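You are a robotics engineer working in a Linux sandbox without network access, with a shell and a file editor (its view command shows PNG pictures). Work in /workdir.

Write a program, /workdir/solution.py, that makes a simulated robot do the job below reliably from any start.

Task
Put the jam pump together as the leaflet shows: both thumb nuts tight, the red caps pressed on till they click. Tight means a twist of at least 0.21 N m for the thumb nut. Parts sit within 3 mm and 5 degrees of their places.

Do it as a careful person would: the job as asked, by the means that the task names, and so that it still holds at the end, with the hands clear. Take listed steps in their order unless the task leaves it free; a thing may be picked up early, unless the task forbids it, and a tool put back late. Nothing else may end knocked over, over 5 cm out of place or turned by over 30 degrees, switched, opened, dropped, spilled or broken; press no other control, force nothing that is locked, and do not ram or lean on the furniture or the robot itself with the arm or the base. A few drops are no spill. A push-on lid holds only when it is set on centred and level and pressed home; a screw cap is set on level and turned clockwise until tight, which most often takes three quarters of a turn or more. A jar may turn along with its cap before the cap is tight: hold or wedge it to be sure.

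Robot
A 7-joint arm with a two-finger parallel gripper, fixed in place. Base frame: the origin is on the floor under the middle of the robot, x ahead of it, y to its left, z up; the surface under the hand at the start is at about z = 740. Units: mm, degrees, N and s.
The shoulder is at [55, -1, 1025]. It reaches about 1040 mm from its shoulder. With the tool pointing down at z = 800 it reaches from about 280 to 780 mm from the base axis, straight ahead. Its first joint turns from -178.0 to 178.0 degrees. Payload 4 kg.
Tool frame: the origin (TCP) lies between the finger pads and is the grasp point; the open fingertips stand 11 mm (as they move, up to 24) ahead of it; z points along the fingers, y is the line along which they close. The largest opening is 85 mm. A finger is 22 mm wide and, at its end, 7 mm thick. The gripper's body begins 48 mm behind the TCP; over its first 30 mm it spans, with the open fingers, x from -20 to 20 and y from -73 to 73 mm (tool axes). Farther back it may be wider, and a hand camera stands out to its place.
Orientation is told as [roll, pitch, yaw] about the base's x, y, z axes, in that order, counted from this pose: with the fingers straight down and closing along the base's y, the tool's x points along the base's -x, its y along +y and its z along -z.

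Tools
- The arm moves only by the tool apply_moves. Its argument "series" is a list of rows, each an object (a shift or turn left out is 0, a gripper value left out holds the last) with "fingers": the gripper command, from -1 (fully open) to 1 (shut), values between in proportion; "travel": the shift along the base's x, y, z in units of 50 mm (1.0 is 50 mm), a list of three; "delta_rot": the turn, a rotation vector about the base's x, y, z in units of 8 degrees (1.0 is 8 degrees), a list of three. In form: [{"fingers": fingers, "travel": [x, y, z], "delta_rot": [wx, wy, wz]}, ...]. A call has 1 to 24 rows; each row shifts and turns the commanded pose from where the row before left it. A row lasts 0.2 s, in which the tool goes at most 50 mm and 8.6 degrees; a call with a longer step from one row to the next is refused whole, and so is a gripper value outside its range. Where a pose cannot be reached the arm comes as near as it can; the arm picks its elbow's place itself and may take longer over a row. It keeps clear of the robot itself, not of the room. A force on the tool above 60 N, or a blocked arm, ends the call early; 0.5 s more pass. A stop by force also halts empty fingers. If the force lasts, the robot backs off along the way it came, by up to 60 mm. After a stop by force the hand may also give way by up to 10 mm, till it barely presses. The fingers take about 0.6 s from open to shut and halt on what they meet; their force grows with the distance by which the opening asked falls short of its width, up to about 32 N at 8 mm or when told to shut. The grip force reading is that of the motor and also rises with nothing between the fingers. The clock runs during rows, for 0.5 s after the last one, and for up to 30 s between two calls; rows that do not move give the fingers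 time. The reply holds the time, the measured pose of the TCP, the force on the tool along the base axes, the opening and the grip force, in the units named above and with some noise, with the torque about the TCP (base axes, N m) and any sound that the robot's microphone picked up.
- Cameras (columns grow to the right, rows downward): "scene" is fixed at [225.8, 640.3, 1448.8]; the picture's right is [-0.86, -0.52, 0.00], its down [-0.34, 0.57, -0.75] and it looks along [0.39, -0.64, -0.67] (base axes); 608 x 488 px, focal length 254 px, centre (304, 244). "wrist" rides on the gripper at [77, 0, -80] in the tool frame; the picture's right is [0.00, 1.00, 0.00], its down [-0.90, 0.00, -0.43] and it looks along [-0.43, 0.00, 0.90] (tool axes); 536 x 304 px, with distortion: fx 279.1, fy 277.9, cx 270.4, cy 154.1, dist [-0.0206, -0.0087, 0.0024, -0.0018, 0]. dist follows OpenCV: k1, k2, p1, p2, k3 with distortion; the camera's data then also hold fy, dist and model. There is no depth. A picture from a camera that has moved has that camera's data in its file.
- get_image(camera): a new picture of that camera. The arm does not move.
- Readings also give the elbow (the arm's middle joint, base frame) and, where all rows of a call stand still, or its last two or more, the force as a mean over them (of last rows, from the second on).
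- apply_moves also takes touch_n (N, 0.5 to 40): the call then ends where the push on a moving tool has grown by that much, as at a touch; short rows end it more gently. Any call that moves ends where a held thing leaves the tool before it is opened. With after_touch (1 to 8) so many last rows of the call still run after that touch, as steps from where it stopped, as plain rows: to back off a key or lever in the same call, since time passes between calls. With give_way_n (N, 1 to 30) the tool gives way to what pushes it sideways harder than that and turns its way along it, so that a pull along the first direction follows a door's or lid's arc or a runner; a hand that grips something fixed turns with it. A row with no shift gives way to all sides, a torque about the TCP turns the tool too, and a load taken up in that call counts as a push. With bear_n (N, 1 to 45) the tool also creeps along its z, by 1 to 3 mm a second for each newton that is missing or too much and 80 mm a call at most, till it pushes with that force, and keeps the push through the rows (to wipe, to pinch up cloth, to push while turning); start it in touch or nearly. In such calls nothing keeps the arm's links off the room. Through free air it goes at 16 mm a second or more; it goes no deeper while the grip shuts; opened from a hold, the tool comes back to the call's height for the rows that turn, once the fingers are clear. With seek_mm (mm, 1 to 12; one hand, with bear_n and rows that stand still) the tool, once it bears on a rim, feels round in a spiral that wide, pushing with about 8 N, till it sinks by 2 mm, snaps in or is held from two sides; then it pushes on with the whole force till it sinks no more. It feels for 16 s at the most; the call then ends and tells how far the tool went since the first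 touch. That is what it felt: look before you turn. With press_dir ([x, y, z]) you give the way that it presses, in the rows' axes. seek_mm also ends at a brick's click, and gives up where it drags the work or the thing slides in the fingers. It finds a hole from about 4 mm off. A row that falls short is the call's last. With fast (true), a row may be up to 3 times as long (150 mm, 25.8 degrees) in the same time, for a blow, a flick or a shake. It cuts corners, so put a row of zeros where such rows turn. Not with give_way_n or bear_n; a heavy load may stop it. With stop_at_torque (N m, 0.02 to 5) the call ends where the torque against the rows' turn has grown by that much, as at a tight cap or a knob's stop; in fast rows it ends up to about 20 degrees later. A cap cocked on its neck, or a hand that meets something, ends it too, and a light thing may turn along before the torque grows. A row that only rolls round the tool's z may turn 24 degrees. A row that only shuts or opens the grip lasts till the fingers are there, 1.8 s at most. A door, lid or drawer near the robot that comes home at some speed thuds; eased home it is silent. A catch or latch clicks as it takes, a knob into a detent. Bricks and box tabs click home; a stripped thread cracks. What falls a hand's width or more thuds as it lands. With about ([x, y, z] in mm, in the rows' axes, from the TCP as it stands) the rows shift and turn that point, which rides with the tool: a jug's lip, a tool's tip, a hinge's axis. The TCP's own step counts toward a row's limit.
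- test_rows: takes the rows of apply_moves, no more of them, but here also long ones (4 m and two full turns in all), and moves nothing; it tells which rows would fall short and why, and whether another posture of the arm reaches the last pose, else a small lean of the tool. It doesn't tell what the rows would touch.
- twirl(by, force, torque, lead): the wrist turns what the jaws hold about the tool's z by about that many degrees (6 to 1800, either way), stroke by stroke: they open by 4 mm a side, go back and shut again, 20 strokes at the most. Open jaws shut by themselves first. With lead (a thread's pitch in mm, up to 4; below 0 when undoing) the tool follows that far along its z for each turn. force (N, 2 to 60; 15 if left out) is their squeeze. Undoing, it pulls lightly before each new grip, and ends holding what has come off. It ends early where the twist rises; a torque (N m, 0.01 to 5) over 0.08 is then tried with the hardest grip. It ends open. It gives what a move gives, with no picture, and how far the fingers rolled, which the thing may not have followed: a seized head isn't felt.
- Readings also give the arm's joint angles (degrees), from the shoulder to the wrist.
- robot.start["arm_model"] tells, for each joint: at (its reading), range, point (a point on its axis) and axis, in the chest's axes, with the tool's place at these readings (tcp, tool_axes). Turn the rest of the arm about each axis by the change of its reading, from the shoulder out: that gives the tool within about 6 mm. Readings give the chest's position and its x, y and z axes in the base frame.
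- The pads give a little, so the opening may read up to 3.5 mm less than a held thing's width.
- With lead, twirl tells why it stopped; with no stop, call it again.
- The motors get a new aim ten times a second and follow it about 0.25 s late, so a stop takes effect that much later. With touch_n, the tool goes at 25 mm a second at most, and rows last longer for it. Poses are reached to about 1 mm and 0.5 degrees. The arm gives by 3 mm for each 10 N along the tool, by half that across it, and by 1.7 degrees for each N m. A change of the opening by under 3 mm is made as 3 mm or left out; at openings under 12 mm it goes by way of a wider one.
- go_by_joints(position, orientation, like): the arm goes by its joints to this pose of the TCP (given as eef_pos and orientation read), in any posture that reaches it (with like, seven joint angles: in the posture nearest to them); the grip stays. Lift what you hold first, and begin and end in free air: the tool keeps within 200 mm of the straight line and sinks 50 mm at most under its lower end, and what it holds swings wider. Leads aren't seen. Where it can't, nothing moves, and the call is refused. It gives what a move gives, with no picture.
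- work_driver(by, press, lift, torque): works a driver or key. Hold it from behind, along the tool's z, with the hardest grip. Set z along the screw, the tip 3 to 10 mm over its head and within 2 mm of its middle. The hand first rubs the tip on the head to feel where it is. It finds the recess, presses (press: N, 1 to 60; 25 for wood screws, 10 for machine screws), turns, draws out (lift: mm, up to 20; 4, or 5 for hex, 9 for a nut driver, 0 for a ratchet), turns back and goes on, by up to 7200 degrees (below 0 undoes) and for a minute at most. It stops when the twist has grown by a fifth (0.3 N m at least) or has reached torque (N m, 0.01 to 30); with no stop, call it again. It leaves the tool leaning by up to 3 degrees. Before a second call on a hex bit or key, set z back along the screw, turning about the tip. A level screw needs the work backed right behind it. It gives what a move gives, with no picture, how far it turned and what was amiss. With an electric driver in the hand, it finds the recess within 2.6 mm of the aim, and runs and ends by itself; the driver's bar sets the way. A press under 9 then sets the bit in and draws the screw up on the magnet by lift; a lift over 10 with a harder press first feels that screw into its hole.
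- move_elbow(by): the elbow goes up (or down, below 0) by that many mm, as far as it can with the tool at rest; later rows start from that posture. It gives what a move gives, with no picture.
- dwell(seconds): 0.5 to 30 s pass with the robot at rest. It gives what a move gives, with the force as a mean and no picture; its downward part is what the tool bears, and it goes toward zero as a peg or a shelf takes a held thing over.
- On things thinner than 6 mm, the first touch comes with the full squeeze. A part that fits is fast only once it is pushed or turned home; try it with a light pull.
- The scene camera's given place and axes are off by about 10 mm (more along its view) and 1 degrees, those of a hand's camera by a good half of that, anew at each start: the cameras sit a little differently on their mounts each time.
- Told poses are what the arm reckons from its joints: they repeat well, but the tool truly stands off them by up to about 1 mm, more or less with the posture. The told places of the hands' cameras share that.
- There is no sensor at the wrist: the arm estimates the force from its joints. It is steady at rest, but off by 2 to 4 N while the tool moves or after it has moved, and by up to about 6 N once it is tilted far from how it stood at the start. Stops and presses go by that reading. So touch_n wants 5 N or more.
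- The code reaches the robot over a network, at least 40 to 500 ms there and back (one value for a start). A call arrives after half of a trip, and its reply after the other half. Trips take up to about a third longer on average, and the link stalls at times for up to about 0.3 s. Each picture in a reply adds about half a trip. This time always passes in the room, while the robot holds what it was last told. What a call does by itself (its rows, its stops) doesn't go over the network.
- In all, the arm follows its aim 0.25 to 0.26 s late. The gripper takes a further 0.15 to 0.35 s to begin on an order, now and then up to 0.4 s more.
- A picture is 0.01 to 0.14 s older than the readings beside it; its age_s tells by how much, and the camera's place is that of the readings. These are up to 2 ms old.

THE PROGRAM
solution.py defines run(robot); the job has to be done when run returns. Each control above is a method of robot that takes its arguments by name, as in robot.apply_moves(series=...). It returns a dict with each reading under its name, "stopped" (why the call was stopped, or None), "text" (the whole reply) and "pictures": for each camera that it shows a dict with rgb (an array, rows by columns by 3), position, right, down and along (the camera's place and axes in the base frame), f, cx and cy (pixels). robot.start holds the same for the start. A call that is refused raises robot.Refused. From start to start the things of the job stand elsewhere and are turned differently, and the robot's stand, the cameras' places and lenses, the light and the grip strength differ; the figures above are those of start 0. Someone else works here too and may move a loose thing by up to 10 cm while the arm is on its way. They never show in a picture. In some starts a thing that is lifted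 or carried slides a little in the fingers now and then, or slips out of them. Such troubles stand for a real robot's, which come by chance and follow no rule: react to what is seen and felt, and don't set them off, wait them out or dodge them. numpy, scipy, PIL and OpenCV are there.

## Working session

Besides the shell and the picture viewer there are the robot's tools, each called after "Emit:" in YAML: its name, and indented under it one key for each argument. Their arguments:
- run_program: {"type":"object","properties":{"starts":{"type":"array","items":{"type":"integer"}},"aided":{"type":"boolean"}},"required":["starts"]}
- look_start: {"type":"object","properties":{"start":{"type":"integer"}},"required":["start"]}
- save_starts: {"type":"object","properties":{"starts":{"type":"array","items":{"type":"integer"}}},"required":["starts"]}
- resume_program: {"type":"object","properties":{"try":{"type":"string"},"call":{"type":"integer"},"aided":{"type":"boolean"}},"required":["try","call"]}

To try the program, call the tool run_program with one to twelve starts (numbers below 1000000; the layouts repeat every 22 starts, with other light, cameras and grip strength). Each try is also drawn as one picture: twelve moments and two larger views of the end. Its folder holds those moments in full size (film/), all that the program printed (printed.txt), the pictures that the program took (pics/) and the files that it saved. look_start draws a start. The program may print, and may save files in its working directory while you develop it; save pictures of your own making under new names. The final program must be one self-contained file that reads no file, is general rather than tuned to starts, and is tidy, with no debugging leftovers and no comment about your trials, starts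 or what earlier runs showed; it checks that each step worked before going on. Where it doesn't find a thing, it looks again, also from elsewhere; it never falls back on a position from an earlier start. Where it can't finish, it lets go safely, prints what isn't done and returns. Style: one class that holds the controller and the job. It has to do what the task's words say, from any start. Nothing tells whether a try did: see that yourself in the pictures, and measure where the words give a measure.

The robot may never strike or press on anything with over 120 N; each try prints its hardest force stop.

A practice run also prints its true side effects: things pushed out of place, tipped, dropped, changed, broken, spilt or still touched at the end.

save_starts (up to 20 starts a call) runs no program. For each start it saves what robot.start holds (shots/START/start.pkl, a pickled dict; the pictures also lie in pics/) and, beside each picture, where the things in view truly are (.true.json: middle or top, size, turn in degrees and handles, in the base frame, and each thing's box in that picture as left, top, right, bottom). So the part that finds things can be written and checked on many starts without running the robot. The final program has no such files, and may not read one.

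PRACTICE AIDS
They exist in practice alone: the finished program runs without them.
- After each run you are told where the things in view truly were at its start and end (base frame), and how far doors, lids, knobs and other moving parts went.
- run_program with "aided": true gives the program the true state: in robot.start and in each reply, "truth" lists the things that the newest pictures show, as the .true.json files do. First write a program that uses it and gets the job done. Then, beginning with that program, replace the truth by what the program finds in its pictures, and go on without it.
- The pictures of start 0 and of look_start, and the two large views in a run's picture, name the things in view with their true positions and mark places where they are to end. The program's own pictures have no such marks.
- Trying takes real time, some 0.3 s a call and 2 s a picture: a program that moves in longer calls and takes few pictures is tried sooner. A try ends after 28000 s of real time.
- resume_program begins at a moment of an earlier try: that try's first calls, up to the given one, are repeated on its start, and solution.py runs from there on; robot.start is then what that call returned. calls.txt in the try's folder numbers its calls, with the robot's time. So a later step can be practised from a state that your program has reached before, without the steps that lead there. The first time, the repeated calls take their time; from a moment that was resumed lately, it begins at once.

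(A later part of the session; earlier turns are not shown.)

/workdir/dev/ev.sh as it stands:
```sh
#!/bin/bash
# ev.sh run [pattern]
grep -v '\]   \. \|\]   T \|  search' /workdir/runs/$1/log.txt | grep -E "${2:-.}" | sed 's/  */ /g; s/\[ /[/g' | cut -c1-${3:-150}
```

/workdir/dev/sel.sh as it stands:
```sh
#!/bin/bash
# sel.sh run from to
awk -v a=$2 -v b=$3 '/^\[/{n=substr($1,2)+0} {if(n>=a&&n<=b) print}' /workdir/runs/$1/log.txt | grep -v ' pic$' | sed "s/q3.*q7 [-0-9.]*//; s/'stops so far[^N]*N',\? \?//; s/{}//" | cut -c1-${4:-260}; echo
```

```bash
cd /workdir; cat > dev/s.sh <<'EOF'
#!/bin/bash
/workdir/dev/sel.sh $1 $2 $3 400 | sed "s/  */ /g; s/ T \[[^]]*\]//; s/apply//; s/^\[\([0-9]*\) [0-9]*s \(p[0-9]*\)\]/\1 \2/; s/[{}']//g; s/, / /g; s/stopped in //; s/touch_n/t/" | grep -v search | cut -c1-${4:-165}
EOF
chmod +x dev/s.sh; dev/s.sh 017_start4 60 70; dev/s.sh 017_start4 86 104;  dev/s.sh 017_start18 157 174; dev/ev.sh 017_start18 'INSPECT|PLAN' | tail -22 | head -16
```

```text
60 p21 GRIP 3 d [ 0.17 0.03 -0.04] rot [ 0. -0.01 0. ] q [0.33] ERR [ 0.01 0.37 -0.47] tilt 0 yaw -90.0
61 p21 .  1 [525.0 46.3 905.0] [0.1 9.8 -89.7] F [ 1.6 -0.2 1.5] gap 52.0 32.8 
62 p21 .  1 [524.7 46.2 905.8] [0.1 9.8 -90.2] F [1.6 1.6 2.1] gap 52.0 32.6 
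63 p21 .  1 [525.0 47.3 905.6] [0.1 9.8 -90.2] F [1.4 1.2 2.1] gap 52.0 32.7 
64 p21 .  1 [525.0 46.2 905.0] [0.1 9.8 -89.8] F [0.3 0.4 0. ] gap 52.0 32.9 
65 p21 .  19 t: 7.0 [525.5 46.9 886.4] [0.1 9.8 -89.8] F [2. 1.4 0. ] gap 52.0 32.8 row 6: "TOUCH"
66 p21 .  24 [525.0 46.2 885.3] [0.1 9.9 -89.6] F [ 1.8 2.5 -1. ] gap 52.0 32.8 
66 p21 WIGGLE 1.4 at 123.7 sank 1.1
67 p21 .  15 t: 7.0 [525.2 46.9 883.3] [0.1 9.7 -89.6] F [1. 0.4 2.6] gap 52.0 33.4 row 3: "TOUCH"
68 p21 .  24 [524.7 46.7 880.9] [0.2 10.0 -89.8] F [1.7 0.9 0.1] gap 52.0 33.0 
68 p21 WIGGLE 1.9 at 119.1 sank 2.4
69 p21 .  15 t: 7.0 [525.2 46.5 811.8] [0.1 10.4 -89.8] F [2.2 0.4 4.5] gap 52.0 32.8 
69 p21 LEFT ease 1.8
70 p21 .  1 [525.0 46.5 810.4] [0.1 9.9 -89.8] F [2.21 1.54 2.54] gap 61.2 0.0 

86 p26 .  1 [524.8 45.4 909.0] [-0.1 9.8 -89.9] F [ 1.4 0.6 -0.1] gap 52.0 32.8 
87 p26 .  1 [524.9 46.3 908.8] [-0.2 9.9 -89.9] F [1.5 0. 1. ] gap 52.0 32.4 
88 p26 .  20 t: 7.0 [525.7 46.8 886.4] [-0.1 9.7 -90.0] F [ 0.9 2.1 -1.4] gap 52.0 32.8 row 7: "TOUCH"
89 p26 .  24 [525.4 46.2 884.2] [-0.1 9.9 -90.3] F [2.3 0.8 1. ] gap 52.0 32.7 
89 p26 WIGGLE 1.4 at 119.2 sank 2.2
90 p26 .  15 t: 7.0 [525.6 46.3 814.5] [0.0 10.4 -90.1] F [ 1.3 -2.4 6.1] gap 52.0 32.3 
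90 p26 LEFT ease 2.7
91 p26 .  20 t: 18 [525.0 46.5 910.7] [0.0 9.6 -90.2] F [-0.2 0.4 -2. ] gap 52.0 32.6 
92 p26 .  2 [525.0 46.1 918.5] [-0.1 9.6 -89.7] F [1.1 0.6 0.1] gap 52.0 33.2 
93 p27 GRIP 3 d [-0.13 -0.01 -0.38] rot [-0. -2.62 0. ] q [0.38] ERR [-0.12 0.06 -0.26] tilt 3 yaw -90.0
94 p27 .  1 [525.5 44.1 907.8] [0.1 12.4 -89.6] F [ 3. 0.6 -1.6] gap 52.0 33.1 
95 p27 .  1 [525.2 43.9 908.3] [0.0 12.4 -90.1] F [ 1.9 0.2 -1. ] gap 52.0 32.6 
96 p27 .  20 t: 7.0 [525.3 44.6 890.2] [0.0 12.5 -90.1] F [1.2 1.5 2.5] gap 52.0 32.6 row 6: "TOUCH"
97 p27 .  24 [524.9 44.6 890.2] [0.2 12.6 -90.2] F [2.7 2.3 3.4] gap 52.0 32.6 
97 p27 WIGGLE 1.4 at 125.5 sank 0.0
98 p27 .  16 t: 7.0 [524.8 44.6 890.2] [0.0 12.6 -90.4] F [0.9 0.1 1.2] gap 52.0 32.8 row 2: "TOUCH"
99 p27 .  24 [525.2 44.6 890.1] [0.0 12.6 -90.0] F [0.2 2.5 6.4] gap 52.0 32.5 
99 p27 WIGGLE 1.9 at 125.5 sank 0.1
100 p27 .  16 t: 7.0 [525.3 44.6 890.2] [-0.1 12.7 -90.0] F [2.6 1.7 2.6] gap 52.0 32.9 row 2: "TOUCH"
101 p27 .  24 [525.0 44.9 887.5] [-0.2 12.5 -90.2] F [ 2. 3.5 -1. ] gap 52.0 32.4 
101 p27 WIGGLE 2.4 at 123.0 sank 2.7
102 p27 .  16 t: 7.0 [524.5 44.6 811.1] [-0.2 12.5 -90.1] F [0.5 5. 1.4] gap 52.0 32.6 
103 p27 .  1 [525.7 43.6 811.3] [-0.2 12.5 -90.1] F [0.07 2.71 2.32] gap 61.2 0.1 
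104 p27 .  3 [525.2 34.5 850.7] [-0.1 12.5 -90.1] F [ 0.7 1.5 -0.9] gap 61.2 0.1 

157 p49 .  6 [385.1 -149.8 806.4] [0.2 18.4 61.6] F [-2.3 -1.5 0.5] gap 38.1 0.1 
158 p50 SEEN [0. 0. 0.] ERR [-0.64 -0.48 -0.25] tilt 97 yaw -16.0
159 p50 .  4 t: 8.0 [378.1 -161.8 768.3] [0.3 18.5 61.6] F [-1.4 1. -0.9] gap 38.1 0.2 
160 p50 .  1 [378.4 -161.7 768.7] [0.2 18.4 61.6] F [-1.33 0.92 -0.95] gap 38.1 0.1 
161 p50 .  1 [378.4 -161.5 767.7] [0.2 18.5 61.6] F [-0.6 0.3 0.2] gap 38.1 0.1 
162 p50 .  1 [377.7 -160.8 767.5] [0.2 18.4 61.6] F [-0.8 0.94 -0.2 ] gap 18.9 22.0 
163 p51 GRIP 0 d [0.07 0.04 0.02] rot [ 0. 0.01 -0. ] q [0.15] ERR [-0.05 -0.35 -1.24] tilt 96 yaw -16.0
164 p51 .  5 t: 18 [378.5 -160.5 792.5] [0.2 18.5 61.7] F [-2.2 0. 1.3] gap 18.9 21.3 
165 p51 .  20 [515.6 -17.6 960.0] [-0.7 -80.0 60.5] F [ 2.9 2.7 -1.1] gap 18.9 22.1 
166 p52 GRIP 3 d [-0.76 0.05 1.35] rot [0. 0.06 0. ] q [0.19] ERR [1.32 1.97 0.58] tilt 2 yaw -94.0
167 p52 .  9 [399.0 -284.1 809.4] [-0.3 -76.4 22.0] F [3.3 3. 2.9] gap 18.9 21.7 row 9: the force on the tool passed its limit at 61 N (the readings are from after t
168 p52 .  2 [389.9 -290.9 796.7] [-1.3 -70.9 21.8] F [26.6 12.8 46.9] gap 18.9 21.7 
169 p53 GRIP 3 d [-0.07 0.03 -0.05] rot [ 0. 0.05 -0. ] q [0.24] ERR [2.74 1.2 0.04] tilt 7 yaw -133.0
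170 p53 .  1 [390.1 -291.8 794.4] [-0.9 -69.8 21.2] F [2. 0.4 1. ] gap 18.9 22.0 row 1: the force on the tool passed its limit at 62 N (the readings are from after t
171 p53 .  3 t: 6 [390.8 -292.0 793.5] [-0.8 -69.4 21.1] F [3.5 2.1 1.6] gap 18.9 21.5 row 3: "TOUCH"
172 p53 .  1 [390.7 -292.1 793.8] [-0.6 -69.5 20.9] F [2.76 2.35 1.6 ] gap 27.6 0.0 
173 p53 .  3 [355.7 -304.8 807.4] [-0.7 -69.9 21.0] F [1.8 1.9 1.1] gap 27.6 0.0 
174 p53 .  12 [385.3 -255.6 851.7] [-22.4 3.3 70.3] F [ 0.4 1.3 -0.4] gap 27.6 0.0 

[35 106s p15] INSPECT True seat pl [626.01 0.46 758.56] ax0.0 h90.0 q0.74L ERR [0.01 0.46 -0.44] tilt 0 yaw -90.0
[35 106s p15] PLAN seat plate 0s cost 4.3 grip [-0.87 0. 22.5 ] pitch 10 drop 3 span 52 q [-6. 52. -0. 79. -13. 51. 104.]
[51 139s p20] PLAN seat plate 0s cost 5.9 grip [-0.87 0. 25.5 ] pitch 10 drop 1 span 52 q [-7. 39. -0. 101. -15. 43. 108.]
[70 170s p25] PLAN seat plate 0s cost 5.9 grip [-0.87 0. 25.5 ] pitch 10 drop 1 span 52 q [-7. 39. -0. 100. -15. 43. 108.]
[92 210s p32] INSPECT True rod cap [374.67 -51.1 747.61] ax0.0 h0.0 q0.50L ERR [-0.33 -0.1 -0.39] tilt 0 yaw 43.0
[92 210s p32] PLAN rod cap 0s cost 1.8 grip [-0. 0. 29.4] pitch 0 drop 2 span 18 q [-9. 33. -0. 130. -0. 17. 39.]
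[112 242s p39] INSPECT True rod cap [449.62 -23.46 748.62] ax177.5 h-180.0 q0.73f ERR [-0.38 0.54 0.62] tilt 180 yaw 175.0
[112 242s p39] PLAN rod cap 0s None
[112 242s p39] PLAN rod cap 0s None
[112 242s p39] PLAN rod cap 0s cost 13.3 grip [-5.27 0. 18.91] pitch 140 drop 0 span 18 q [-36. 45. -0. 127. -77. 40. -9.]
[134 287s p44] INSPECT True rod cap [463.33 -313.69 747.61] ax180.0 h-180.0 q0.78L ERR [0.33 0.31 -0.39] tilt 180 yaw 158.0
[134 287s p44] PLAN rod cap 0s None
[134 287s p44] PLAN rod cap 0s None
[134 287s p44] PLAN rod cap 0s cost 15.1 grip [-5.27 0. 18.91] pitch 140 drop 0 span 18 q [-62. 49. -0. 112. -80. 40. -29.]
[156 330s p49] INSPECT True rod cap [373.36 -169.48 748.75] ax98.4 h60.2 q0.52f ERR [-0.64 -0.48 -0.25] tilt 97 yaw -16.0
[156 330s p49] PLAN rod cap 0s cost 12.6 grip [11.08 0. 22.62] pitch -80 drop 2 span 18 q [-12. 38. -0. 121. 35. 32. -139.]
```

```bash
cd /workdir; ls; wc -l src/*.py; cat dev/build.sh; cat src/00_head.py
```

```text
__pycache__
dev
pics
runs
shots
solution.py
src
start0
   84 src/00_head.py
  183 src/10_geom.py
   97 src/20_hand.py
  351 src/30_image.py
  289 src/40_motion.py
  262 src/50_survey.py
  214 src/60_handle.py
  192 src/70_job.py
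 1672 total
#!/bin/bash
cd /workdir
if [ -z "$1" ]; then cat src/*.py > solution.py; else cat src/*.py dev/harness.py dev/$1.py > solution.py; fi
python3 -m py_compile solution.py && wc -l solution.py
"""Puts the jam pump together in the order of its leaflet.

The hand camera is calibrated on the kit itself. Every thing is a small solid model whose edges are
fitted to the pictures; grasps and paths are planned against these models. Units: mm, degrees, N.
"""
from collections import namedtuple
from functools import cache
from itertools import product
from types import SimpleNamespace

import cv2
import numpy as np
from numpy.linalg import inv, norm
from scipy.spatial import KDTree
from scipy.spatial.transform import Rotation

X, Y, Z = np.eye(3)
RING = np.array([(np.cos(a), np.sin(a), 0) for a in np.arange(12) * np.pi / 6])
FINGERS_DOWN = np.diag([-1.0, 1.0, -1.0])
WIDEST = 85.0
TIME_LIMIT = 6000

# A shape is a list of prisms along its z; hy is None for a round one; holes are (x, y, radius).
Prism = namedtuple("Prism", "x y z0 z1 hx hy holes")
RIM, FAR_RIM, MOUTH, FAR_MOUTH, FLANK = range(5)
EDGE_WEIGHTS = np.array([1.0, 0.7, 1.4, 0.3, 0.7])


def box(length, width, z0, z1, x=0.0, y=0.0, holes=()):
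    return Prism(x, y, z0, z1, length / 2, width / 2, tuple((at, 0.0, d / 2) for at, d in holes))


def rod(diameter, z0, z1, x=0.0, y=0.0, bore=0.0):
    return Prism(x, y, z0, z1, diameter / 2, None, ((x, y, bore / 2),) if bore else ())


PORTS, STUDS, CUPS = (-50, 0, 50), (-98, 98), (-60, 0, 60)
CUP_ROW, BOARD = 66, 6
THREAD, PITCH, TIGHT = 7.5, 1.25, 0.21
SHAPES = {
    "body": [box(268, 80, 0, BOARD), box(228, 56, BOARD, 46, holes=[(x, 12.5) for x in PORTS])]
            + [rod(7.8, 46, 140, x) for x in STUDS] + [box(14, 23, 17, 31, x, -39.5) for x in PORTS]
            + [rod(11, BOARD, 9, x, y) for x in (-124, 124) for y in (-31, 31)],
    "rack": [box(176, 200, 0, BOARD)] + [rod(38, BOARD, 21.5, x, CUP_ROW, 29.8) for x in CUPS]
            + [rod(21, BOARD, 24, x, -68, 12.2) for x in CUPS] + [rod(25, BOARD, 23, x, -2) for x in CUPS],
    "mat": [box(150, 200, 0, BOARD)],
    "rest": [box(10, 160, 0, 14, x) for x in (-75, 75)] + [box(140, 24, 0, 4)],
    "shut pads": [box(22, 11.4, -13.2, 20.8)],
    "leaflet": [box(421, 298, -2, 0, y=149)],
    "leaflet stand": [box(423, 298, -140, 0, y=149)],
    "next station": [box(400, 300, 0, 300, -680, 270), box(400, 90, 0, 55, -650, 95), box(400, 380, 0, 1, -640, -50)],
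    "wall": [box(100, 1100, 0, 900, 585, -50)],
    "seat plate": [box(227.7, 51.7, 0, 10, holes=[(x, 37.5) for x in PORTS] + [(x, 9.5) for x in STUDS])],
    "clamp plate": [box(228, 48, 0, 10, holes=[(x, 13.5) for x in PORTS] + [(x, 9.4) for x in STUDS])],
    "yoke bar": [box(128, 24, 0, 12, holes=[(x, 9.4) for x in PORTS])],
    "check valve": [rod(10.4, 0, 15.8), rod(22.4, 15.8, 27.7)],
    "cylinder": [rod(35.5, 0, 69, bore=27.8)],
    "piston": [rod(26.2, 0, 17.6), rod(11.3, 19, 91), rod(7.3, 91, 111.8), rod(5.2, 111.8, 112.5), rod(26.2, 18, 19)],
    "thumb nut": [rod(17, 0, 7, bore=8.3), rod(29.4, 7, 20, bore=8.3)],
    "rod cap": [rod(17.9, 0.3, 16.1), rod(8.2, 0, 1), rod(17.9, 8.6, 9.2)],
}
# Bores that show dark: their radius and the heights at which they are open.
BORES = {"cylinder": (14, (0, 69)), "rod cap": (4.1, (0,))}
OFF_LIMITS = ("leaflet stand", "next station", "wall")
COLOURS = {"seat plate": "blue", "check valve": "orange", "thumb nut": "brass", "yoke bar": "black",
           "rod cap": "red", "rack": "green", "mat": "green", "rest": "green"}
# How well the pictures bear out the edges of a part that is seen clearly.
CLEARLY = {"seat plate": 0.2, "check valve": 0.16, "cylinder": 0.13, "piston": 0.08, "clamp plate": 0.18,
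           "thumb nut": 0.16, "yoke bar": 0.2, "rod cap": 0.16}
HUES = {"red": (-13, 17), "orange": (28, 24), "brass": (83, 27), "green": (168, 23), "blue": (220, 20)}

# One step of the leaflet: where along the body the parts go and how high they end, how far they slide
# in, how far above their places they may be let go, and the thing that shows where those places are.
Step = namedtuple("Step", "kind places z entry drops guide")
STEPS = (Step("seat plate", (0,), 46, 94, (1, 3), "body"),
         Step("check valve", PORTS, 30, 16, (7, 9, 10.5), "body"),
         Step("cylinder", PORTS, 46, 12, (1,), "seat plate"),
         Step("piston", PORTS, 58, 58, (1, 8), "cylinder"),
         Step("clamp plate", (0,), 116, 55, (1,), "body"),
         Step("thumb nut", STUDS, 126, 14, (8,), "body"),
         Step("yoke bar", (0,), 150, 21, (1,), "clamp plate"),
         Step("rod cap", PORTS, 162, 9, (2,), "yoke bar"))
# Where the camera stands over the station (across, away) and how far the hand tilts to see all of it.
OVERVIEWS = ((280, 0, 27), (260, -210, 17), (0, -230, 15), (-260, -210, 17), (-280, 20, 27))
```

```bash
cd /workdir; cat src/40_motion.py
```

```text
class JamPumpJob:
    """The controller and the job. A RuntimeError stands for a step that did not work."""

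    def __init__(self, robot):
        self.robot = robot
        self.note(robot.start)
        self.aim = self.tool.copy()
        self.opening = WIDEST
        model = robot.start["arm_model"]
        points = np.array(model["point"]) + robot.start["chest position"]
        self.shoulder = np.r_[points[0, :2], points[1, 2]]
        self.upper_arm, self.forearm = norm(points[3] - points[1]), norm(points[5] - points[3])
        self.hand_length = norm(self.tool[:3, 3] - points[5])
        self.told_mount = inv(self.tool) @ camera_pose(robot.start["pictures"]["wrist"])
        self.mount = self.told_mount.copy()
        self.table = 740.0
        self.balance = None
        self.things = []
        self.held = None
        self.clicked = False
        self.station = self.body = self.rack = None

    # ------------------------------------------------------------ the robot

    def note(self, reply):
        self.reply = reply
        R = Rotation.from_euler("xyz", reply["orientation"], degrees=True).as_matrix() @ FINGERS_DOWN
        self.tool = pose(reply["eef_pos"], R)
        self.gap = reply["finger_gap"]
        self.force = np.array(reply.get("mean force", reply["force"]), float)

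    def command(self, control, **arguments):
        try:
            reply = getattr(self.robot, control)(**arguments)
        except self.robot.Refused as refusal:
            raise RuntimeError(f"{control} was refused: {refusal}") from refusal
        if "eef_pos" in reply:
            self.note(reply)
        self.clicked |= any(sound in str(reply.get("heard")) for sound in ("snap", "click"))
        return reply

    def follow(self, poses, rest=0, **options):
        """Runs through the poses, one a row, then rests for some rows. Tells whether it got to the end."""
        poses = list(poses)
        poses += [poses[-1] if poses else self.aim] * rest
        fingers = float(np.clip(1 - 2 * self.opening / WIDEST, -1, 1))
        for first in range(0, len(poses), 24):
            rows, last = [], self.aim
            for T in poses[first:first + 24]:
                rows.append({"fingers": fingers, "travel": ((T[:3, 3] - last[:3, 3]) / 50).round(6).tolist(),
                             "delta_rot": (rotvec(T[:3, :3] @ last[:3, :3].T) / 8).round(6).tolist()})
                last = T
            reply = self.command("apply_moves", series=rows, **options)
            ended = bool(reply["stopped"]) or "out of reach" in reply["text"]
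            if ended and "on the row's line" in reply["text"]:
                asked, made = twist_between(self.aim, last), self.tool[:3, 3] - self.aim[:3, 3]
                self.aim = nudged(self.aim, asked * (unit(asked[:3]) @ made) / max(norm(asked[:3]), 0.1))
            else:
                self.aim = self.tool.copy() if ended else last
            if self.held and ("left the tool" in reply["text"] or self.gap < width_of(self.held.kind) - 5):
                self.held.T, self.held.lost = self.tool @ self.held.grip, True
                self.held = None
                raise RuntimeError("the part slipped out of the fingers")
            if ended:
                return False
        return True

    def move(self, goal, mm=45.0, rest=0, **options):
        return self.follow(between(self.aim, goal, mm, 8.0), rest, **options)

    def set_opening(self, opening):
        self.opening = opening
        self.follow([], rest=1)

    def settle(self, goal, point=(0, 0, 0), mm=0.5, degrees=2.0):
        """Goes to the goal in free air and corrects the aim until a point that rides with the tool is there."""
        self.move(goal)
        for _ in range(3):
            miss = to_world(goal, point) - to_world(self.tool, point)
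            twist = rotvec(goal[:3, :3] @ self.tool[:3, :3].T)
            if norm(miss) > 5 or norm(miss * (1, 1, 0.6)) < mm and abs(twist[2]) < degrees and norm(twist) < 0.9:
                return
            twist = 0.7 * np.radians(twist * (1 if norm(twist[:2]) > 0.5 else Z))
            self.move(nudged(self.aim, np.r_[0.7 * miss - np.cross(twist, self.tool[:3, :3] @ point), twist]))

    def advance(self, shift, push=8.0, mm=10.0):
        """Goes on by a shift for as long as a light push gets anywhere. Gives the part of the way that is left."""
        way, goal, end = unit(shift), shifted(self.aim, shift), self.tool[:3, 3] + shift
        for _ in range(6):
            before = self.tool[:3, 3]
            if self.move(goal, mm, touch_n=push) or way @ (self.tool[:3, 3] - before) < 1:
                break
        return way @ (end - self.tool[:3, 3])

    def wiggle(self, way, mm):
        """Bears lightly on the held part, the given way, and feels round with it for where it gives."""
        beat = np.arange(1, 24)[:, None]
        shifts = mm * np.sin(0.9 * beat) * (np.cos(0.2 * beat) * X + np.sin(0.2 * beat) * Y) + 1.8 * way
        twists = np.sin(1.3 * beat) * Z * (0 if is_round(self.held) else 1.3 * mm / self.held.span)
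        self.follow([nudged(self.aim, twist) for twist in np.c_[shifts, twists]] + [shifted(self.aim, 1.8 * way)])

    def ease(self, goal, push=7.0):
        """Slides the held part on to an aim, wiggling it wherever it catches. Gives the part of the way that is left."""
        shift = goal[:3, 3] - self.aim[:3, 3]
        way, end, left, catches = unit(shift), self.tool[:3, 3] + shift, norm(shift), 0
        for _ in range(10):
            arrived = self.move(goal, 5, touch_n=push)
            before, left = left, way @ (end - self.tool[:3, 3])
            catches = catches + 1 if before - left < 7 else 1
            if arrived or left < 1.8 or catches > 3:
                break
            self.wiggle(way, 0.9 + 0.5 * catches)
        return left

    def roll(self, degrees, lead=0.0, pace=23.5, **options):
        """Rolls the tool about its z, following a thread of this lead. Gives how many degrees it got."""
        start, steps = self.tool, np.linspace(0, degrees, int(abs(degrees) / pace) + 2)[1:]
        if self.follow([self.aim @ pose(Z * lead * a / 360, turn(Z, a)) for a in steps], **options):
            return degrees
        return degrees / 2 + wrap(heading(self.tool[:3, 0] @ start[:3, :3]) - degrees / 2)

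    def back_off(self, mm=40.0):
        self.move(self.aim @ pose(-Z * mm), mm=20)

    # ------------------------------------------------------------ reach and room

    def posture(self, poses):
        """Joint angles, elbow and wrist for tool poses (n, 4, 4), with the elbow straight up."""
        R = poses[:, :3, :3]
        wrist = poses[:, :3, 3] - R[:, :, 2] * self.hand_length
        arm, a, b = wrist - self.shoulder, self.upper_arm, self.forearm
        q1 = np.arctan2(arm[:, 1], arm[:, 0])
        q4 = np.arccos(np.clip(((arm ** 2).sum(1) - a * a - b * b) / (2 * a * b), -1, 1))
        q2 = np.arctan2(norm(arm[:, :2], axis=1), arm[:, 2]) - np.arctan2(b * np.sin(q4), a + b * np.cos(q4))
        M = Rotation.from_euler("ZY", np.c_[q1, q2 + q4]).inv().as_matrix() @ R * (-1, -1, 1)
        joints = np.c_[q1, q2, 0 * q1, q4, -np.arctan2(M[:, 1, 2], M[:, 0, 2]),
                       np.arccos(np.clip(M[:, 2, 2], -1, 1)), -np.arctan2(M[:, 2, 1], -M[:, 2, 0])]
        bent_back = np.abs(joints[:, 4]) > 1.8
        joints[bent_back, 4:] = np.radians(wrap(np.degrees(joints[bent_back, 4:]) * (1, -1, 1) + (180, 0, 180)))
        elbow = self.shoulder + a * np.c_[np.sin(q2) * np.cos(q1), np.sin(q2) * np.sin(q1), np.cos(q2)]
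        return np.degrees(joints), elbow, wrist

    def reachable(self, poses):
        q = self.posture(np.array(poses))[0]
        in_range = ((q > (-165, -60, -1, 14, -105, -55, -164)) & (q < (165, 120, 1, 142, 105, 113, 164))).all(1)
        roll = q[:, 6] + q[:, 4] * np.cos(np.radians(q[:, 5]))
        return in_range & (np.abs(roll) < 164) & ((q[:, 5] > -12) | (np.abs(q[:, 4]) < 35))

    def clearance(self, centres, radii=0.0, ignore=(), table=True):
        """The room around spheres in the base frame, counted up to 60 mm."""
        room = np.minimum(centres[..., 2] - self.table - radii, 60) if table else np.full(centres.shape[:-1], 60.0)
        radii = np.broadcast_to(radii, room.shape)
        for thing in self.things:
            if thing is self.held or any(thing is other for other in ignore):
                continue
            near = norm(centres - thing.T[:3, 3], axis=-1) - radii < thing.radius + 60
            near &= centres[..., 2] - radii < top_of(thing) + 60
            if near.any():
                distance = distance_to(thing.shape, to_local(thing.T, centres[near])) - radii[near]
                room[near] = np.minimum(room[near], distance)
        return room

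    def hand_room(self, poses, gap, ignore=(), table=True):
        """The least room around hand and forearm at each pose. All but the fingers keep 5 mm more."""
        poses, spheres = np.array(poses), hand_spheres(gap)
        centres = spheres[:, :3] @ poses[:, :3, :3].transpose(0, 2, 1) + poses[:, None, :3, 3]
        _, elbow, wrist = self.posture(poses)
        forearm = wrist[:, None] + np.array([0.2, 0.4, 0.7])[:, None] * (elbow - wrist)[:, None]
        radii = np.r_[spheres[:, 3] + 5 * (spheres[:, 3] > 15), 58, 58, 58]
        return self.clearance(np.concatenate([centres, forearm], 1), radii, ignore, table).min(1)

    def part_room(self, thing, poses, ignore=(), table=True):
        """The least room around a part at each of its poses."""
        poses = np.array(poses)
        points = hull_of(thing.kind) @ poses[:, :3, :3].transpose(0, 2, 1) + poses[:, None, :3, 3]
        return self.clearance(points, 0.0, (thing, *ignore), table).min(1)

    def swing(self, start, goal):
        """Poses from start to goal round the shoulder, with the wrist rolling the way that its range allows."""
        def split(T):
            arm = T[:3, 3] - self.shoulder
            local = turn(Z, -heading(arm)) @ T[:3, :3]
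            lean = turn_between(-Z, local[:, 2])
            joint = self.posture(T[None])[0][0, 6]
            roll = joint + wrap(heading((lean.T @ local)[:, 0]) - joint)
            return np.r_[heading(arm), norm(arm[:2]), T[2, 3], roll, rotvec(lean)]

        def join(s):
            R = Rotation.from_rotvec(s[4:], degrees=True).as_matrix() @ turn(Z, s[3] + 180) @ FINGERS_DOWN
            return pose(np.r_[self.shoulder[:2], s[2]] + turn(Z, s[0]) @ X * s[1], turn(Z, s[0]) @ R)

        a, b = split(start), split(goal)
        rough = [join(a + (b - a) * k) for k in np.linspace(0, 1, 7)]
        pace = max(max(norm(B[:3, 3] - A[:3, 3]) / 47, norm(rotvec(B[:3, :3] @ A[:3, :3].T)) / 8.1)
                   for A, B in zip(rough, rough[1:]))
        n = max(1, int(np.ceil(6 * pace)))
        return [join(a + (b - a) * (i + 1) / n) for i in range(n)]

    def raised(self, T, height):
        """The pose lifted to at least this height, and drawn in as far as the arm's length then asks."""
        T = shifted(T, Z * max(0.0, height - T[2, 3]))
        arm = T[:3, 3] - T[:3, 2] * self.hand_length - self.shoulder
        span = np.sqrt(max((self.upper_arm + self.forearm - 5) ** 2 - arm[2] ** 2, 0))
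        return shifted(T, -unit(arm * (1, 1, 0)) * max(0.0, norm(arm[:2]) - span))

    def travel(self, goal):
        """Goes to the goal through free air: up as far as needed, across and down."""
        def room_at(poses):
            room = self.hand_room(poses, max(self.gap, self.opening))
            if self.held:
                room = np.minimum(room, self.part_room(self.held, np.array(poses) @ self.held.grip))
            return room

        if norm(self.tool[:3, 3] - self.aim[:3, 3]) > 1.5 or norm(rotvec(self.tool[:3, :3] @ self.aim[:3, :3].T)) > 1:
            self.aim = self.tool.copy()
        wanted = min(18.0, room_at([self.aim, goal]).min() - 1)
        best, most = None, -np.inf
        low = min(self.aim[2, 3], goal[2, 3])
        if not self.held and norm(goal[:2, 3] - self.aim[:2, 3]) > 150:
            low = max(low, self.table + 115)
        for height in np.arange(low, max(low, self.table + 400) + 1, 25):
            up, over = self.raised(self.aim, height), self.raised(goal, height)
            across = self.swing(up, over)
            path = [*between(self.aim, up, 45, 8), up] if up[2, 3] > self.aim[2, 3] else []
            path += across + ([over] if over[2, 3] > goal[2, 3] else []) + between(over, goal, 45, 8)
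            fine = [T for A, B in zip([self.aim] + path, path) for T in between(A, B, 16, 4.5)]
            from_ends = [min(norm(T[:2, 3] - E[:2, 3]) for E in (self.aim, goal)) for T in fine]
            spare = (room_at(fine) - np.minimum(wanted + 0.4 * np.array(from_ends), 22)).min()
            if spare > most:
                best, most = path, spare
            if spare >= 0:
                break
        if most < -14:
            raise RuntimeError("there is no free way for the hand")
        path = [T for A, B in zip([self.aim] + best, best) for T in between(A, B, 49.5, 8.5)]
        if not self.follow(path):
            raise RuntimeError(f"the arm stopped on its way: {self.reply['stopped'] or 'out of reach'}")

    def straighten_arm(self):
        """Brings elbow and wrist back to the posture that the planning expects, if they have drifted from it."""
        joints, elbow, _ = self.posture(self.tool[None])
        if norm(elbow[0] - self.reply["elbow"]) > 130 or abs(joints[0, 4] - self.reply["joint angles"][4]) > 90:
            bearing = heading(self.body.T[:3, 3] - self.shoulder)
            goal = pose(np.r_[self.shoulder[:2], self.table + 340] + turn(Z, bearing) @ X * 470,
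                        turn(Z, bearing) @ turn(Y, -15) @ turn(Z, 180) @ FINGERS_DOWN)
            self.move(self.raised(self.aim, self.table + 260))
            self.move(pose((self.aim[:3, 3] + goal[:3, 3]) / 2, self.aim[:3, :3]))
            self.go_by_joints(goal)

    def go_by_joints(self, goal):
        angles = Rotation.from_matrix(goal[:3, :3] @ FINGERS_DOWN).as_euler("xyz", degrees=True)
        self.command("go_by_joints", position=goal[:3, 3].tolist(), orientation=angles.tolist(),
                     like=self.posture(goal[None])[0][0].tolist())
        self.aim = goal if norm(self.tool[:3, 3] - goal[:3, 3]) < 2 else self.tool.copy()

    def effort(self, poses):
        """About how many seconds it takes to get to each pose."""
        now = self.posture(self.aim[None])[0]
        return (np.abs(self.posture(np.array(poses))[0] - now) / (25, 25, 25, 40, 40, 40, 40)).max(1)

    def pointing_down_at(self, point, gap, ignore=()):
        """The upright tool pose that has its fingertips at a point and most room around the hand."""
        poses = np.array([pose(point + Z * fingertip(gap), turn(Z, a) @ FINGERS_DOWN) for a in range(0, 360, 10)])
        room = self.hand_room(poses @ pose(-Z * 12), max(gap, self.opening), ignore)
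        costs = self.effort(poses) + np.abs(self.posture(poses)[0][:, 6]) / 60 - np.minimum(room, 12)
        return poses[np.argmin(costs + 100 * ~self.reachable(poses))]

    def viewpoint(self, target, distance, side=0.0, lean=0.0):
        """A tool pose that shows the target from about this distance, side (a heading) and lean from above."""
        poses, costs = [], []
        wish = turn(Z, side) @ turn(Y, lean) @ Z
        inward = unit((self.shoulder - target) * (1, 1, 0))
        for pull, scale, inset in product((0, 0.2, 0.45, 0.8), (1, 1.25, 1.6), (10, 21)):
            back = unit(wish + pull * (inward + 0.5 * Z))
            base = turn_between(-Z, -back) @ FINGERS_DOWN @ turn(Y, inset)
            for R in Rotation.from_rotvec(np.outer(np.arange(0, 360, 15), back), degrees=True).as_matrix() @ base:
                poses.append(pose(target + back * distance * scale - R @ self.mount[:3, 3], R))
                costs.append(12 * pull + 8 * (scale - 1) + 0.3 * (inset < 15) + 4 * (1 + R[2, 2]))
        poses = np.array(poses)
        costs = costs + 0.6 * self.effort(poses) + np.abs(self.posture(poses)[0][:, 6]) / 200
        usable = self.reachable(poses)
        poses = poses[usable][np.argsort(costs[usable])]
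        for first in range(0, len(poses), 24):
            free = self.hand_room(poses[first:first + 24], max(self.gap, self.opening)) > 18
            if free.any():
                return poses[first + free.argmax()]
        raise RuntimeError("a place cannot be looked at")
```

```bash
cd /workdir; cat src/60_handle.py
```

```text
    # ------------------------------------------------------------ planning a grasp

    def strain(self, poses, gap):
        """How awkward each tool pose is for the arm: infinite where it is out of reach or in the table."""
        flat, spheres = poses.reshape(-1, 4, 4), hand_spheres(gap)
        costs = np.full(len(flat), np.inf)
        usable = flat[:, 2, 2] < 0.1
        lowest = (flat[usable, 2, :3] @ spheres[:, :3].T - spheres[:, 3]).min(1) + flat[usable, 2, 3]
        usable[usable] = lowest > self.table + 1.2
        for shift in (np.eye(4), pose(-Z * 40)):
            if usable.any():
                usable[usable] = self.reachable(flat[usable] @ shift)
        if usable.any():
            q = np.abs(self.posture(flat[usable])[0])
            limits = np.maximum([35 - q[:, 3], q[:, 4] - 80, q[:, 5] - 105, 25 - q[:, 5], q[:, 6] - 135], 0).sum(0)
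            costs[usable] = 0.04 * angle(flat[usable, :3, 2], -Z) + 0.08 * limits
        return costs.reshape(poses.shape[:-2])

    def crowding(self, poses, costs, part, opening, rise):
        """The costs of tool poses, raised by how near the hand gets to things as it comes, grips and rises."""
        width, room = width_of(part.kind), np.where(np.isfinite(costs), 60.0, 0.0)
        for gap, back, up in ((width, 0, 0), (opening, 0, 0), (opening, 18, 0), (opening, 40, 0),
                              (width, 0, rise / 2), (width, 0, rise)):
            free = room > 0.7
            if free.any():
                moved = pose(Z * up) @ poses[free] @ pose(-Z * back)
                room[free] = np.minimum(room[free], self.hand_room(moved, gap, (part,))) * self.reachable(moved)
        return np.where(room > 0.7, costs + 0.6 * np.maximum(4.5 - room, 0) ** 2, np.inf)

    def plan(self, part, goals, drops, entry):
        """The best grasp that takes a part to one of the goals, or to one of the drops above it; None if none does."""
        (grips, taken, spans, costs), width = grips_of(part.kind), width_of(part.kind)
        costs = costs + np.random.default_rng(part.tries).random(len(costs)) * min(2 * part.tries, 6)
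        ends, drops = np.vstack([pose(Z * drop) @ goals for drop in drops]), np.repeat(drops, len(goals))
        takes, leaves = part.T @ symmetries_of(part.kind) @ taken[:, None], ends @ grips[:, None]
        take_costs, leave_costs = self.strain(takes, width), self.strain(leaves, width) + 0.5 * (drops - drops.min())
        bounds = costs + take_costs.min(1) + leave_costs.min(1)
        best, least = None, np.inf
        for i in np.argsort(bounds)[:600]:
            if bounds[i] >= least - 1:
                break
            leaving = self.crowding(leaves[i], leave_costs[i], part, width + 9, entry + 14)
            if costs[i] + take_costs[i].min() + leaving.min() >= least - 1:
                continue
            taking = self.crowding(takes[i], take_costs[i], part, spans[i] + 9, 25) + 0.2 * self.effort(takes[i])
            if spans[i] > width + 3:
                taking[self.part_room(part, pose(Z * 5) @ takes[i] @ inv(grips[i])) < 0] = np.inf
            a = taking.argmin()
            roll = self.posture(leaves[i])[0][:, 6] - self.posture(takes[i])[0][a, 6]
            b = (leaving + np.abs(roll) / 200).argmin()
            if costs[i] + taking[a] + leaving[b] < least:
                least = costs[i] + taking[a] + leaving[b]
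                best = SimpleNamespace(grasp=takes[i, a], span=spans[i], grip=inv(grips[i]), drop=drops[b],
                                       goal=shifted(ends[b], -Z * drops[b]), cost=least)
        return best

    def free_spots(self, part):
        """Two places on the table, well within reach, that have room for a part and the hand."""
        spots = to_world(self.station, list(product(range(-330, 391, 20), range(-310, -29, 20), [0])))
        room = self.clearance(spots + Z * 3, part.span / 2 + 25, (part,), table=False)
        costs = (0.03 * norm(spots - middle_of(part), axis=1) - room
                 + 0.2 * np.abs(norm((spots - self.shoulder)[:, :2], axis=1) - 480))
        first = spots[costs.argmin()]
        return first, spots[np.argmin(costs + 100 * (norm(spots - first, axis=1) < 120))]

    def plan_detour(self, part):
        """A grasp that sets a part on a free spot of the table, as nearly upright as one grasp allows."""
        spots = self.free_spots(part)
        for tilt in (0, 90, 180) if is_round(part) else (0,):
            goals = []
            for spot, way in product(spots, (90, -90) if tilt == 90 else (0,) if is_round(part) else (90, 45, 135)):
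                there = new_thing(part.kind, pose(R=turn(Z, heading(spot - self.shoulder) + way) @ turn(Y, tilt)))
                there.T[:3, 3] = spot - np.r_[middle_of(there)[:2], bottom_of(there)]
                goals += list(there.T @ spins_of(part.kind)[::12 if tilt == 90 else 1])
            plan = self.plan(part, np.array(goals), (0,), 0)
            if plan:
                return plan
        return None

    # ------------------------------------------------------------ handling

    def sighted(self, part):
        """Looks whether a part is still under the hand. Gives the small shift with which it shows from here."""
        shifts = grid(4, 0.5)
        quality = support(part, [evidence(self.look(), part.kind, self.all_but(part), self.table)], shifts)
        quality -= 0.03 * norm(shifts, axis=1)
        if quality.max() < 0.02 - 0.07 * part.tries:
            raise RuntimeError("the part is no longer where it was")
        return shifts[quality.argmax()]

    def pick(self, part, plan):
        width = width_of(part.kind)
        way_in = [plan.grasp @ pose(-Z * back) for back in (40, 18, 0)]
        self.opening = opening = max((min(plan.span + extra, WIDEST) for extra in (20, 14, 9)),
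                                     key=lambda gap: min(self.hand_room(way_in, gap, (part,)).min(), 3))
        part.tries += 1
        self.travel(way_in[0])
        shift = self.sighted(part)
        if norm(shift) > 0.8:
            plan.grasp = shifted(plan.grasp, shift)
            self.move(shifted(self.aim, shift))
        if self.advance(plan.grasp[:3, 2] * 40) > 2.5:
            self.back_off()
            raise RuntimeError("the fingers met something on their way in")
        self.settle(plan.grasp, Z * fingertip(width), mm=0.8)
        self.set_opening(0)
        if not width - 4 < self.gap < width + 2.5:
            self.set_opening(opening)
            self.back_off()
            raise RuntimeError("the fingers did not close on the part")
        pivot, closing = self.pad_point(), self.tool[:3, 1]
        part.T = pose(pivot, turn_between(plan.grasp[:3, 1], closing)) @ pose(-pivot) @ plan.grasp @ plan.grip
        part.grip = inv(self.tool) @ shifted(part.T, closing * (closing @ (pivot - part.T[:3, 3])))
        self.measure_grip(part, self.look(), along=2, down=0, swing=0 if part.level else 2)
        self.held = part
        self.lift(part)

    def lift(self, part):
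        """Raises the held part a little; one that is on the pump is levelled and drawn up until it is clear."""
        goal, pivot = shifted(self.aim, Z * 25), pose(self.pad_point())
        if (np.abs(to_local(self.body.T, middle_of(part))[:2]) < (114, 20)).all() and abs(part.T[2, 2]) > 0.9:
            goal = pose(Z * 25) @ pivot @ pose(R=turn_between(part.T[:3, 2] * part.T[2, 2], Z)) @ inv(pivot) @ self.aim
            higher = np.array([shifted(goal, Z * up) for up in range(0, 101, 10)])
            goals = goal, higher[(self.part_room(part, higher @ part.grip) > 3).argmax()]
        else:
            goals = goal,
        for goal in goals:
            if self.ease(goal, push=18) > 12:
                self.let_go()
                raise RuntimeError("the part is stuck")

    def pad_point(self):
        """About where the pads hold a part."""
        return to_world(self.tool, Z * (fingertip(self.gap) - 6))

    def measure_grip(self, part, view, along, down, swing):
        """Finds how a part sits between the pads, given about how far it may have slid and swung there."""
        closing, pivot, before = self.tool[:3, 1], self.pad_point(), self.tool @ part.grip
        level = unit(np.cross(closing, Z))
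        evidences = [evidence(view, part.kind, [], self.table)]
        slides = np.array(list(product(*(np.arange(-4 * mm, 4 * mm + 0.1, 0.5) for mm in (along, down)))))
        shifts, doubts = slides @ (level, Z), np.abs(slides) @ (0.02 / np.maximum((along, down), 0.1))
        found = []
        for degrees in np.arange(-4 * swing, 4 * swing + 0.1, 2):
            part.T = pose(pivot, turn(closing, degrees)) @ pose(-pivot) @ before
            quality = support(part, evidences, shifts, sharp=False) - doubts - 0.005 * abs(degrees)
            found.append((quality.max(), shifted(part.T, shifts[quality.argmax()])))
        part.T = max(found, key=lambda pair: pair[0])[1]
        ways = freedom((level * along / 4, closing * 0.3, Z * down / 4), (closing * swing * part.span / 500,))
        fit(part, [view], [], ways, (3, 2, 1.5), pivot)
        part.grip = inv(self.tool) @ part.T

    def carry(self, part, goal):
        """Takes the held part to a pose in free air and looks at how it is held there."""
        self.travel(goal @ inv(part.grip))
        view = self.look()
        self.measure_grip(part, view, along=0.5, down=3, swing=5)
        return view

    def let_go(self):
        part, self.held = self.held, None
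        part.T = self.tool @ part.grip
        self.set_opening(self.gap + 9)
        self.back_off()

    def set_down(self, part, goal):
        self.carry(part, shifted(goal, Z * 20))
        self.move(shifted(goal, Z * 8) @ inv(part.grip))
        self.move(shifted(self.aim, -Z * 9), mm=3, touch_n=6)
        self.let_go()
        part.level = False

    def drag_out(self, part):
        """Sets the shut fingertips on a part that cannot be gripped and draws it to where there is more room."""
        part.tries += 1
        top = np.r_[middle_of(part)[:2], to_world(part.T, hull_of(part.kind))[:, 2].max()]
        room = np.array([self.part_room(part, [shifted(part.T, way * mm + Z) for way in RING], table=False)
                         for mm in (5, 15, 25, 35)])
        merit = np.minimum(room, 15).sum(0) + 20 * np.minimum(room.min(0), 0) + 12 * RING @ unit(self.shoulder - top)
        way = RING[merit.argmax()]
        poses = np.array([pose(top, turn(np.cross(Z, side), lean) @ turn(Z, spin) @ FINGERS_DOWN)
                          for side in RING for lean in range(0, 51, 10) for spin in range(0, 360, 15)])
        poses = poses @ pose(-Z * fingertip(0))
        room = np.min([self.hand_room(pose(shift) @ poses, 0, (part,)) for shift in (Z * 2, Z * 15, way * 35)], 0)
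        costs = self.strain(poses, 0) + 8 * np.abs(poses[:, 2, 0]) - 2 * np.minimum(room, 4)
        if room[costs.argmin()] < 0 or costs.min() == np.inf:
            raise RuntimeError("the part cannot be reached where it is")
        self.opening = 0
        above = shifted(poses[costs.argmin()], Z * 15)
        self.travel(above @ pose(-Z * 40))
        self.advance(above[:3, 2] * 40)
        self.advance(-Z * 17, push=5, mm=2)
        self.move(shifted(self.aim, -Z * 1.5))
        self.move(shifted(self.aim, way * 35), mm=4, touch_n=15)
        self.back_off()
        part.T, part.level = shifted(part.T, way * 20), False

    def move_aside(self, part):
        plan = self.plan_detour(part)
        if plan:
            self.pick(part, plan)
            self.set_down(part, plan.goal)
            part.tries -= 1
        else:
            self.drag_out(part)

    def put_away(self):
        """Sets whatever the hand holds down on a free spot, turned as it is held."""
        part = self.held
        part.T = self.tool @ part.grip
        spot = self.free_spots(part)[0]
        part.T = pose(R=turn(Z, heading(spot - self.shoulder) - heading(self.tool[:3, 3] - self.shoulder))) @ part.T
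        self.set_down(part, shifted(part.T, spot - np.r_[middle_of(part)[:2], bottom_of(part)]))
```

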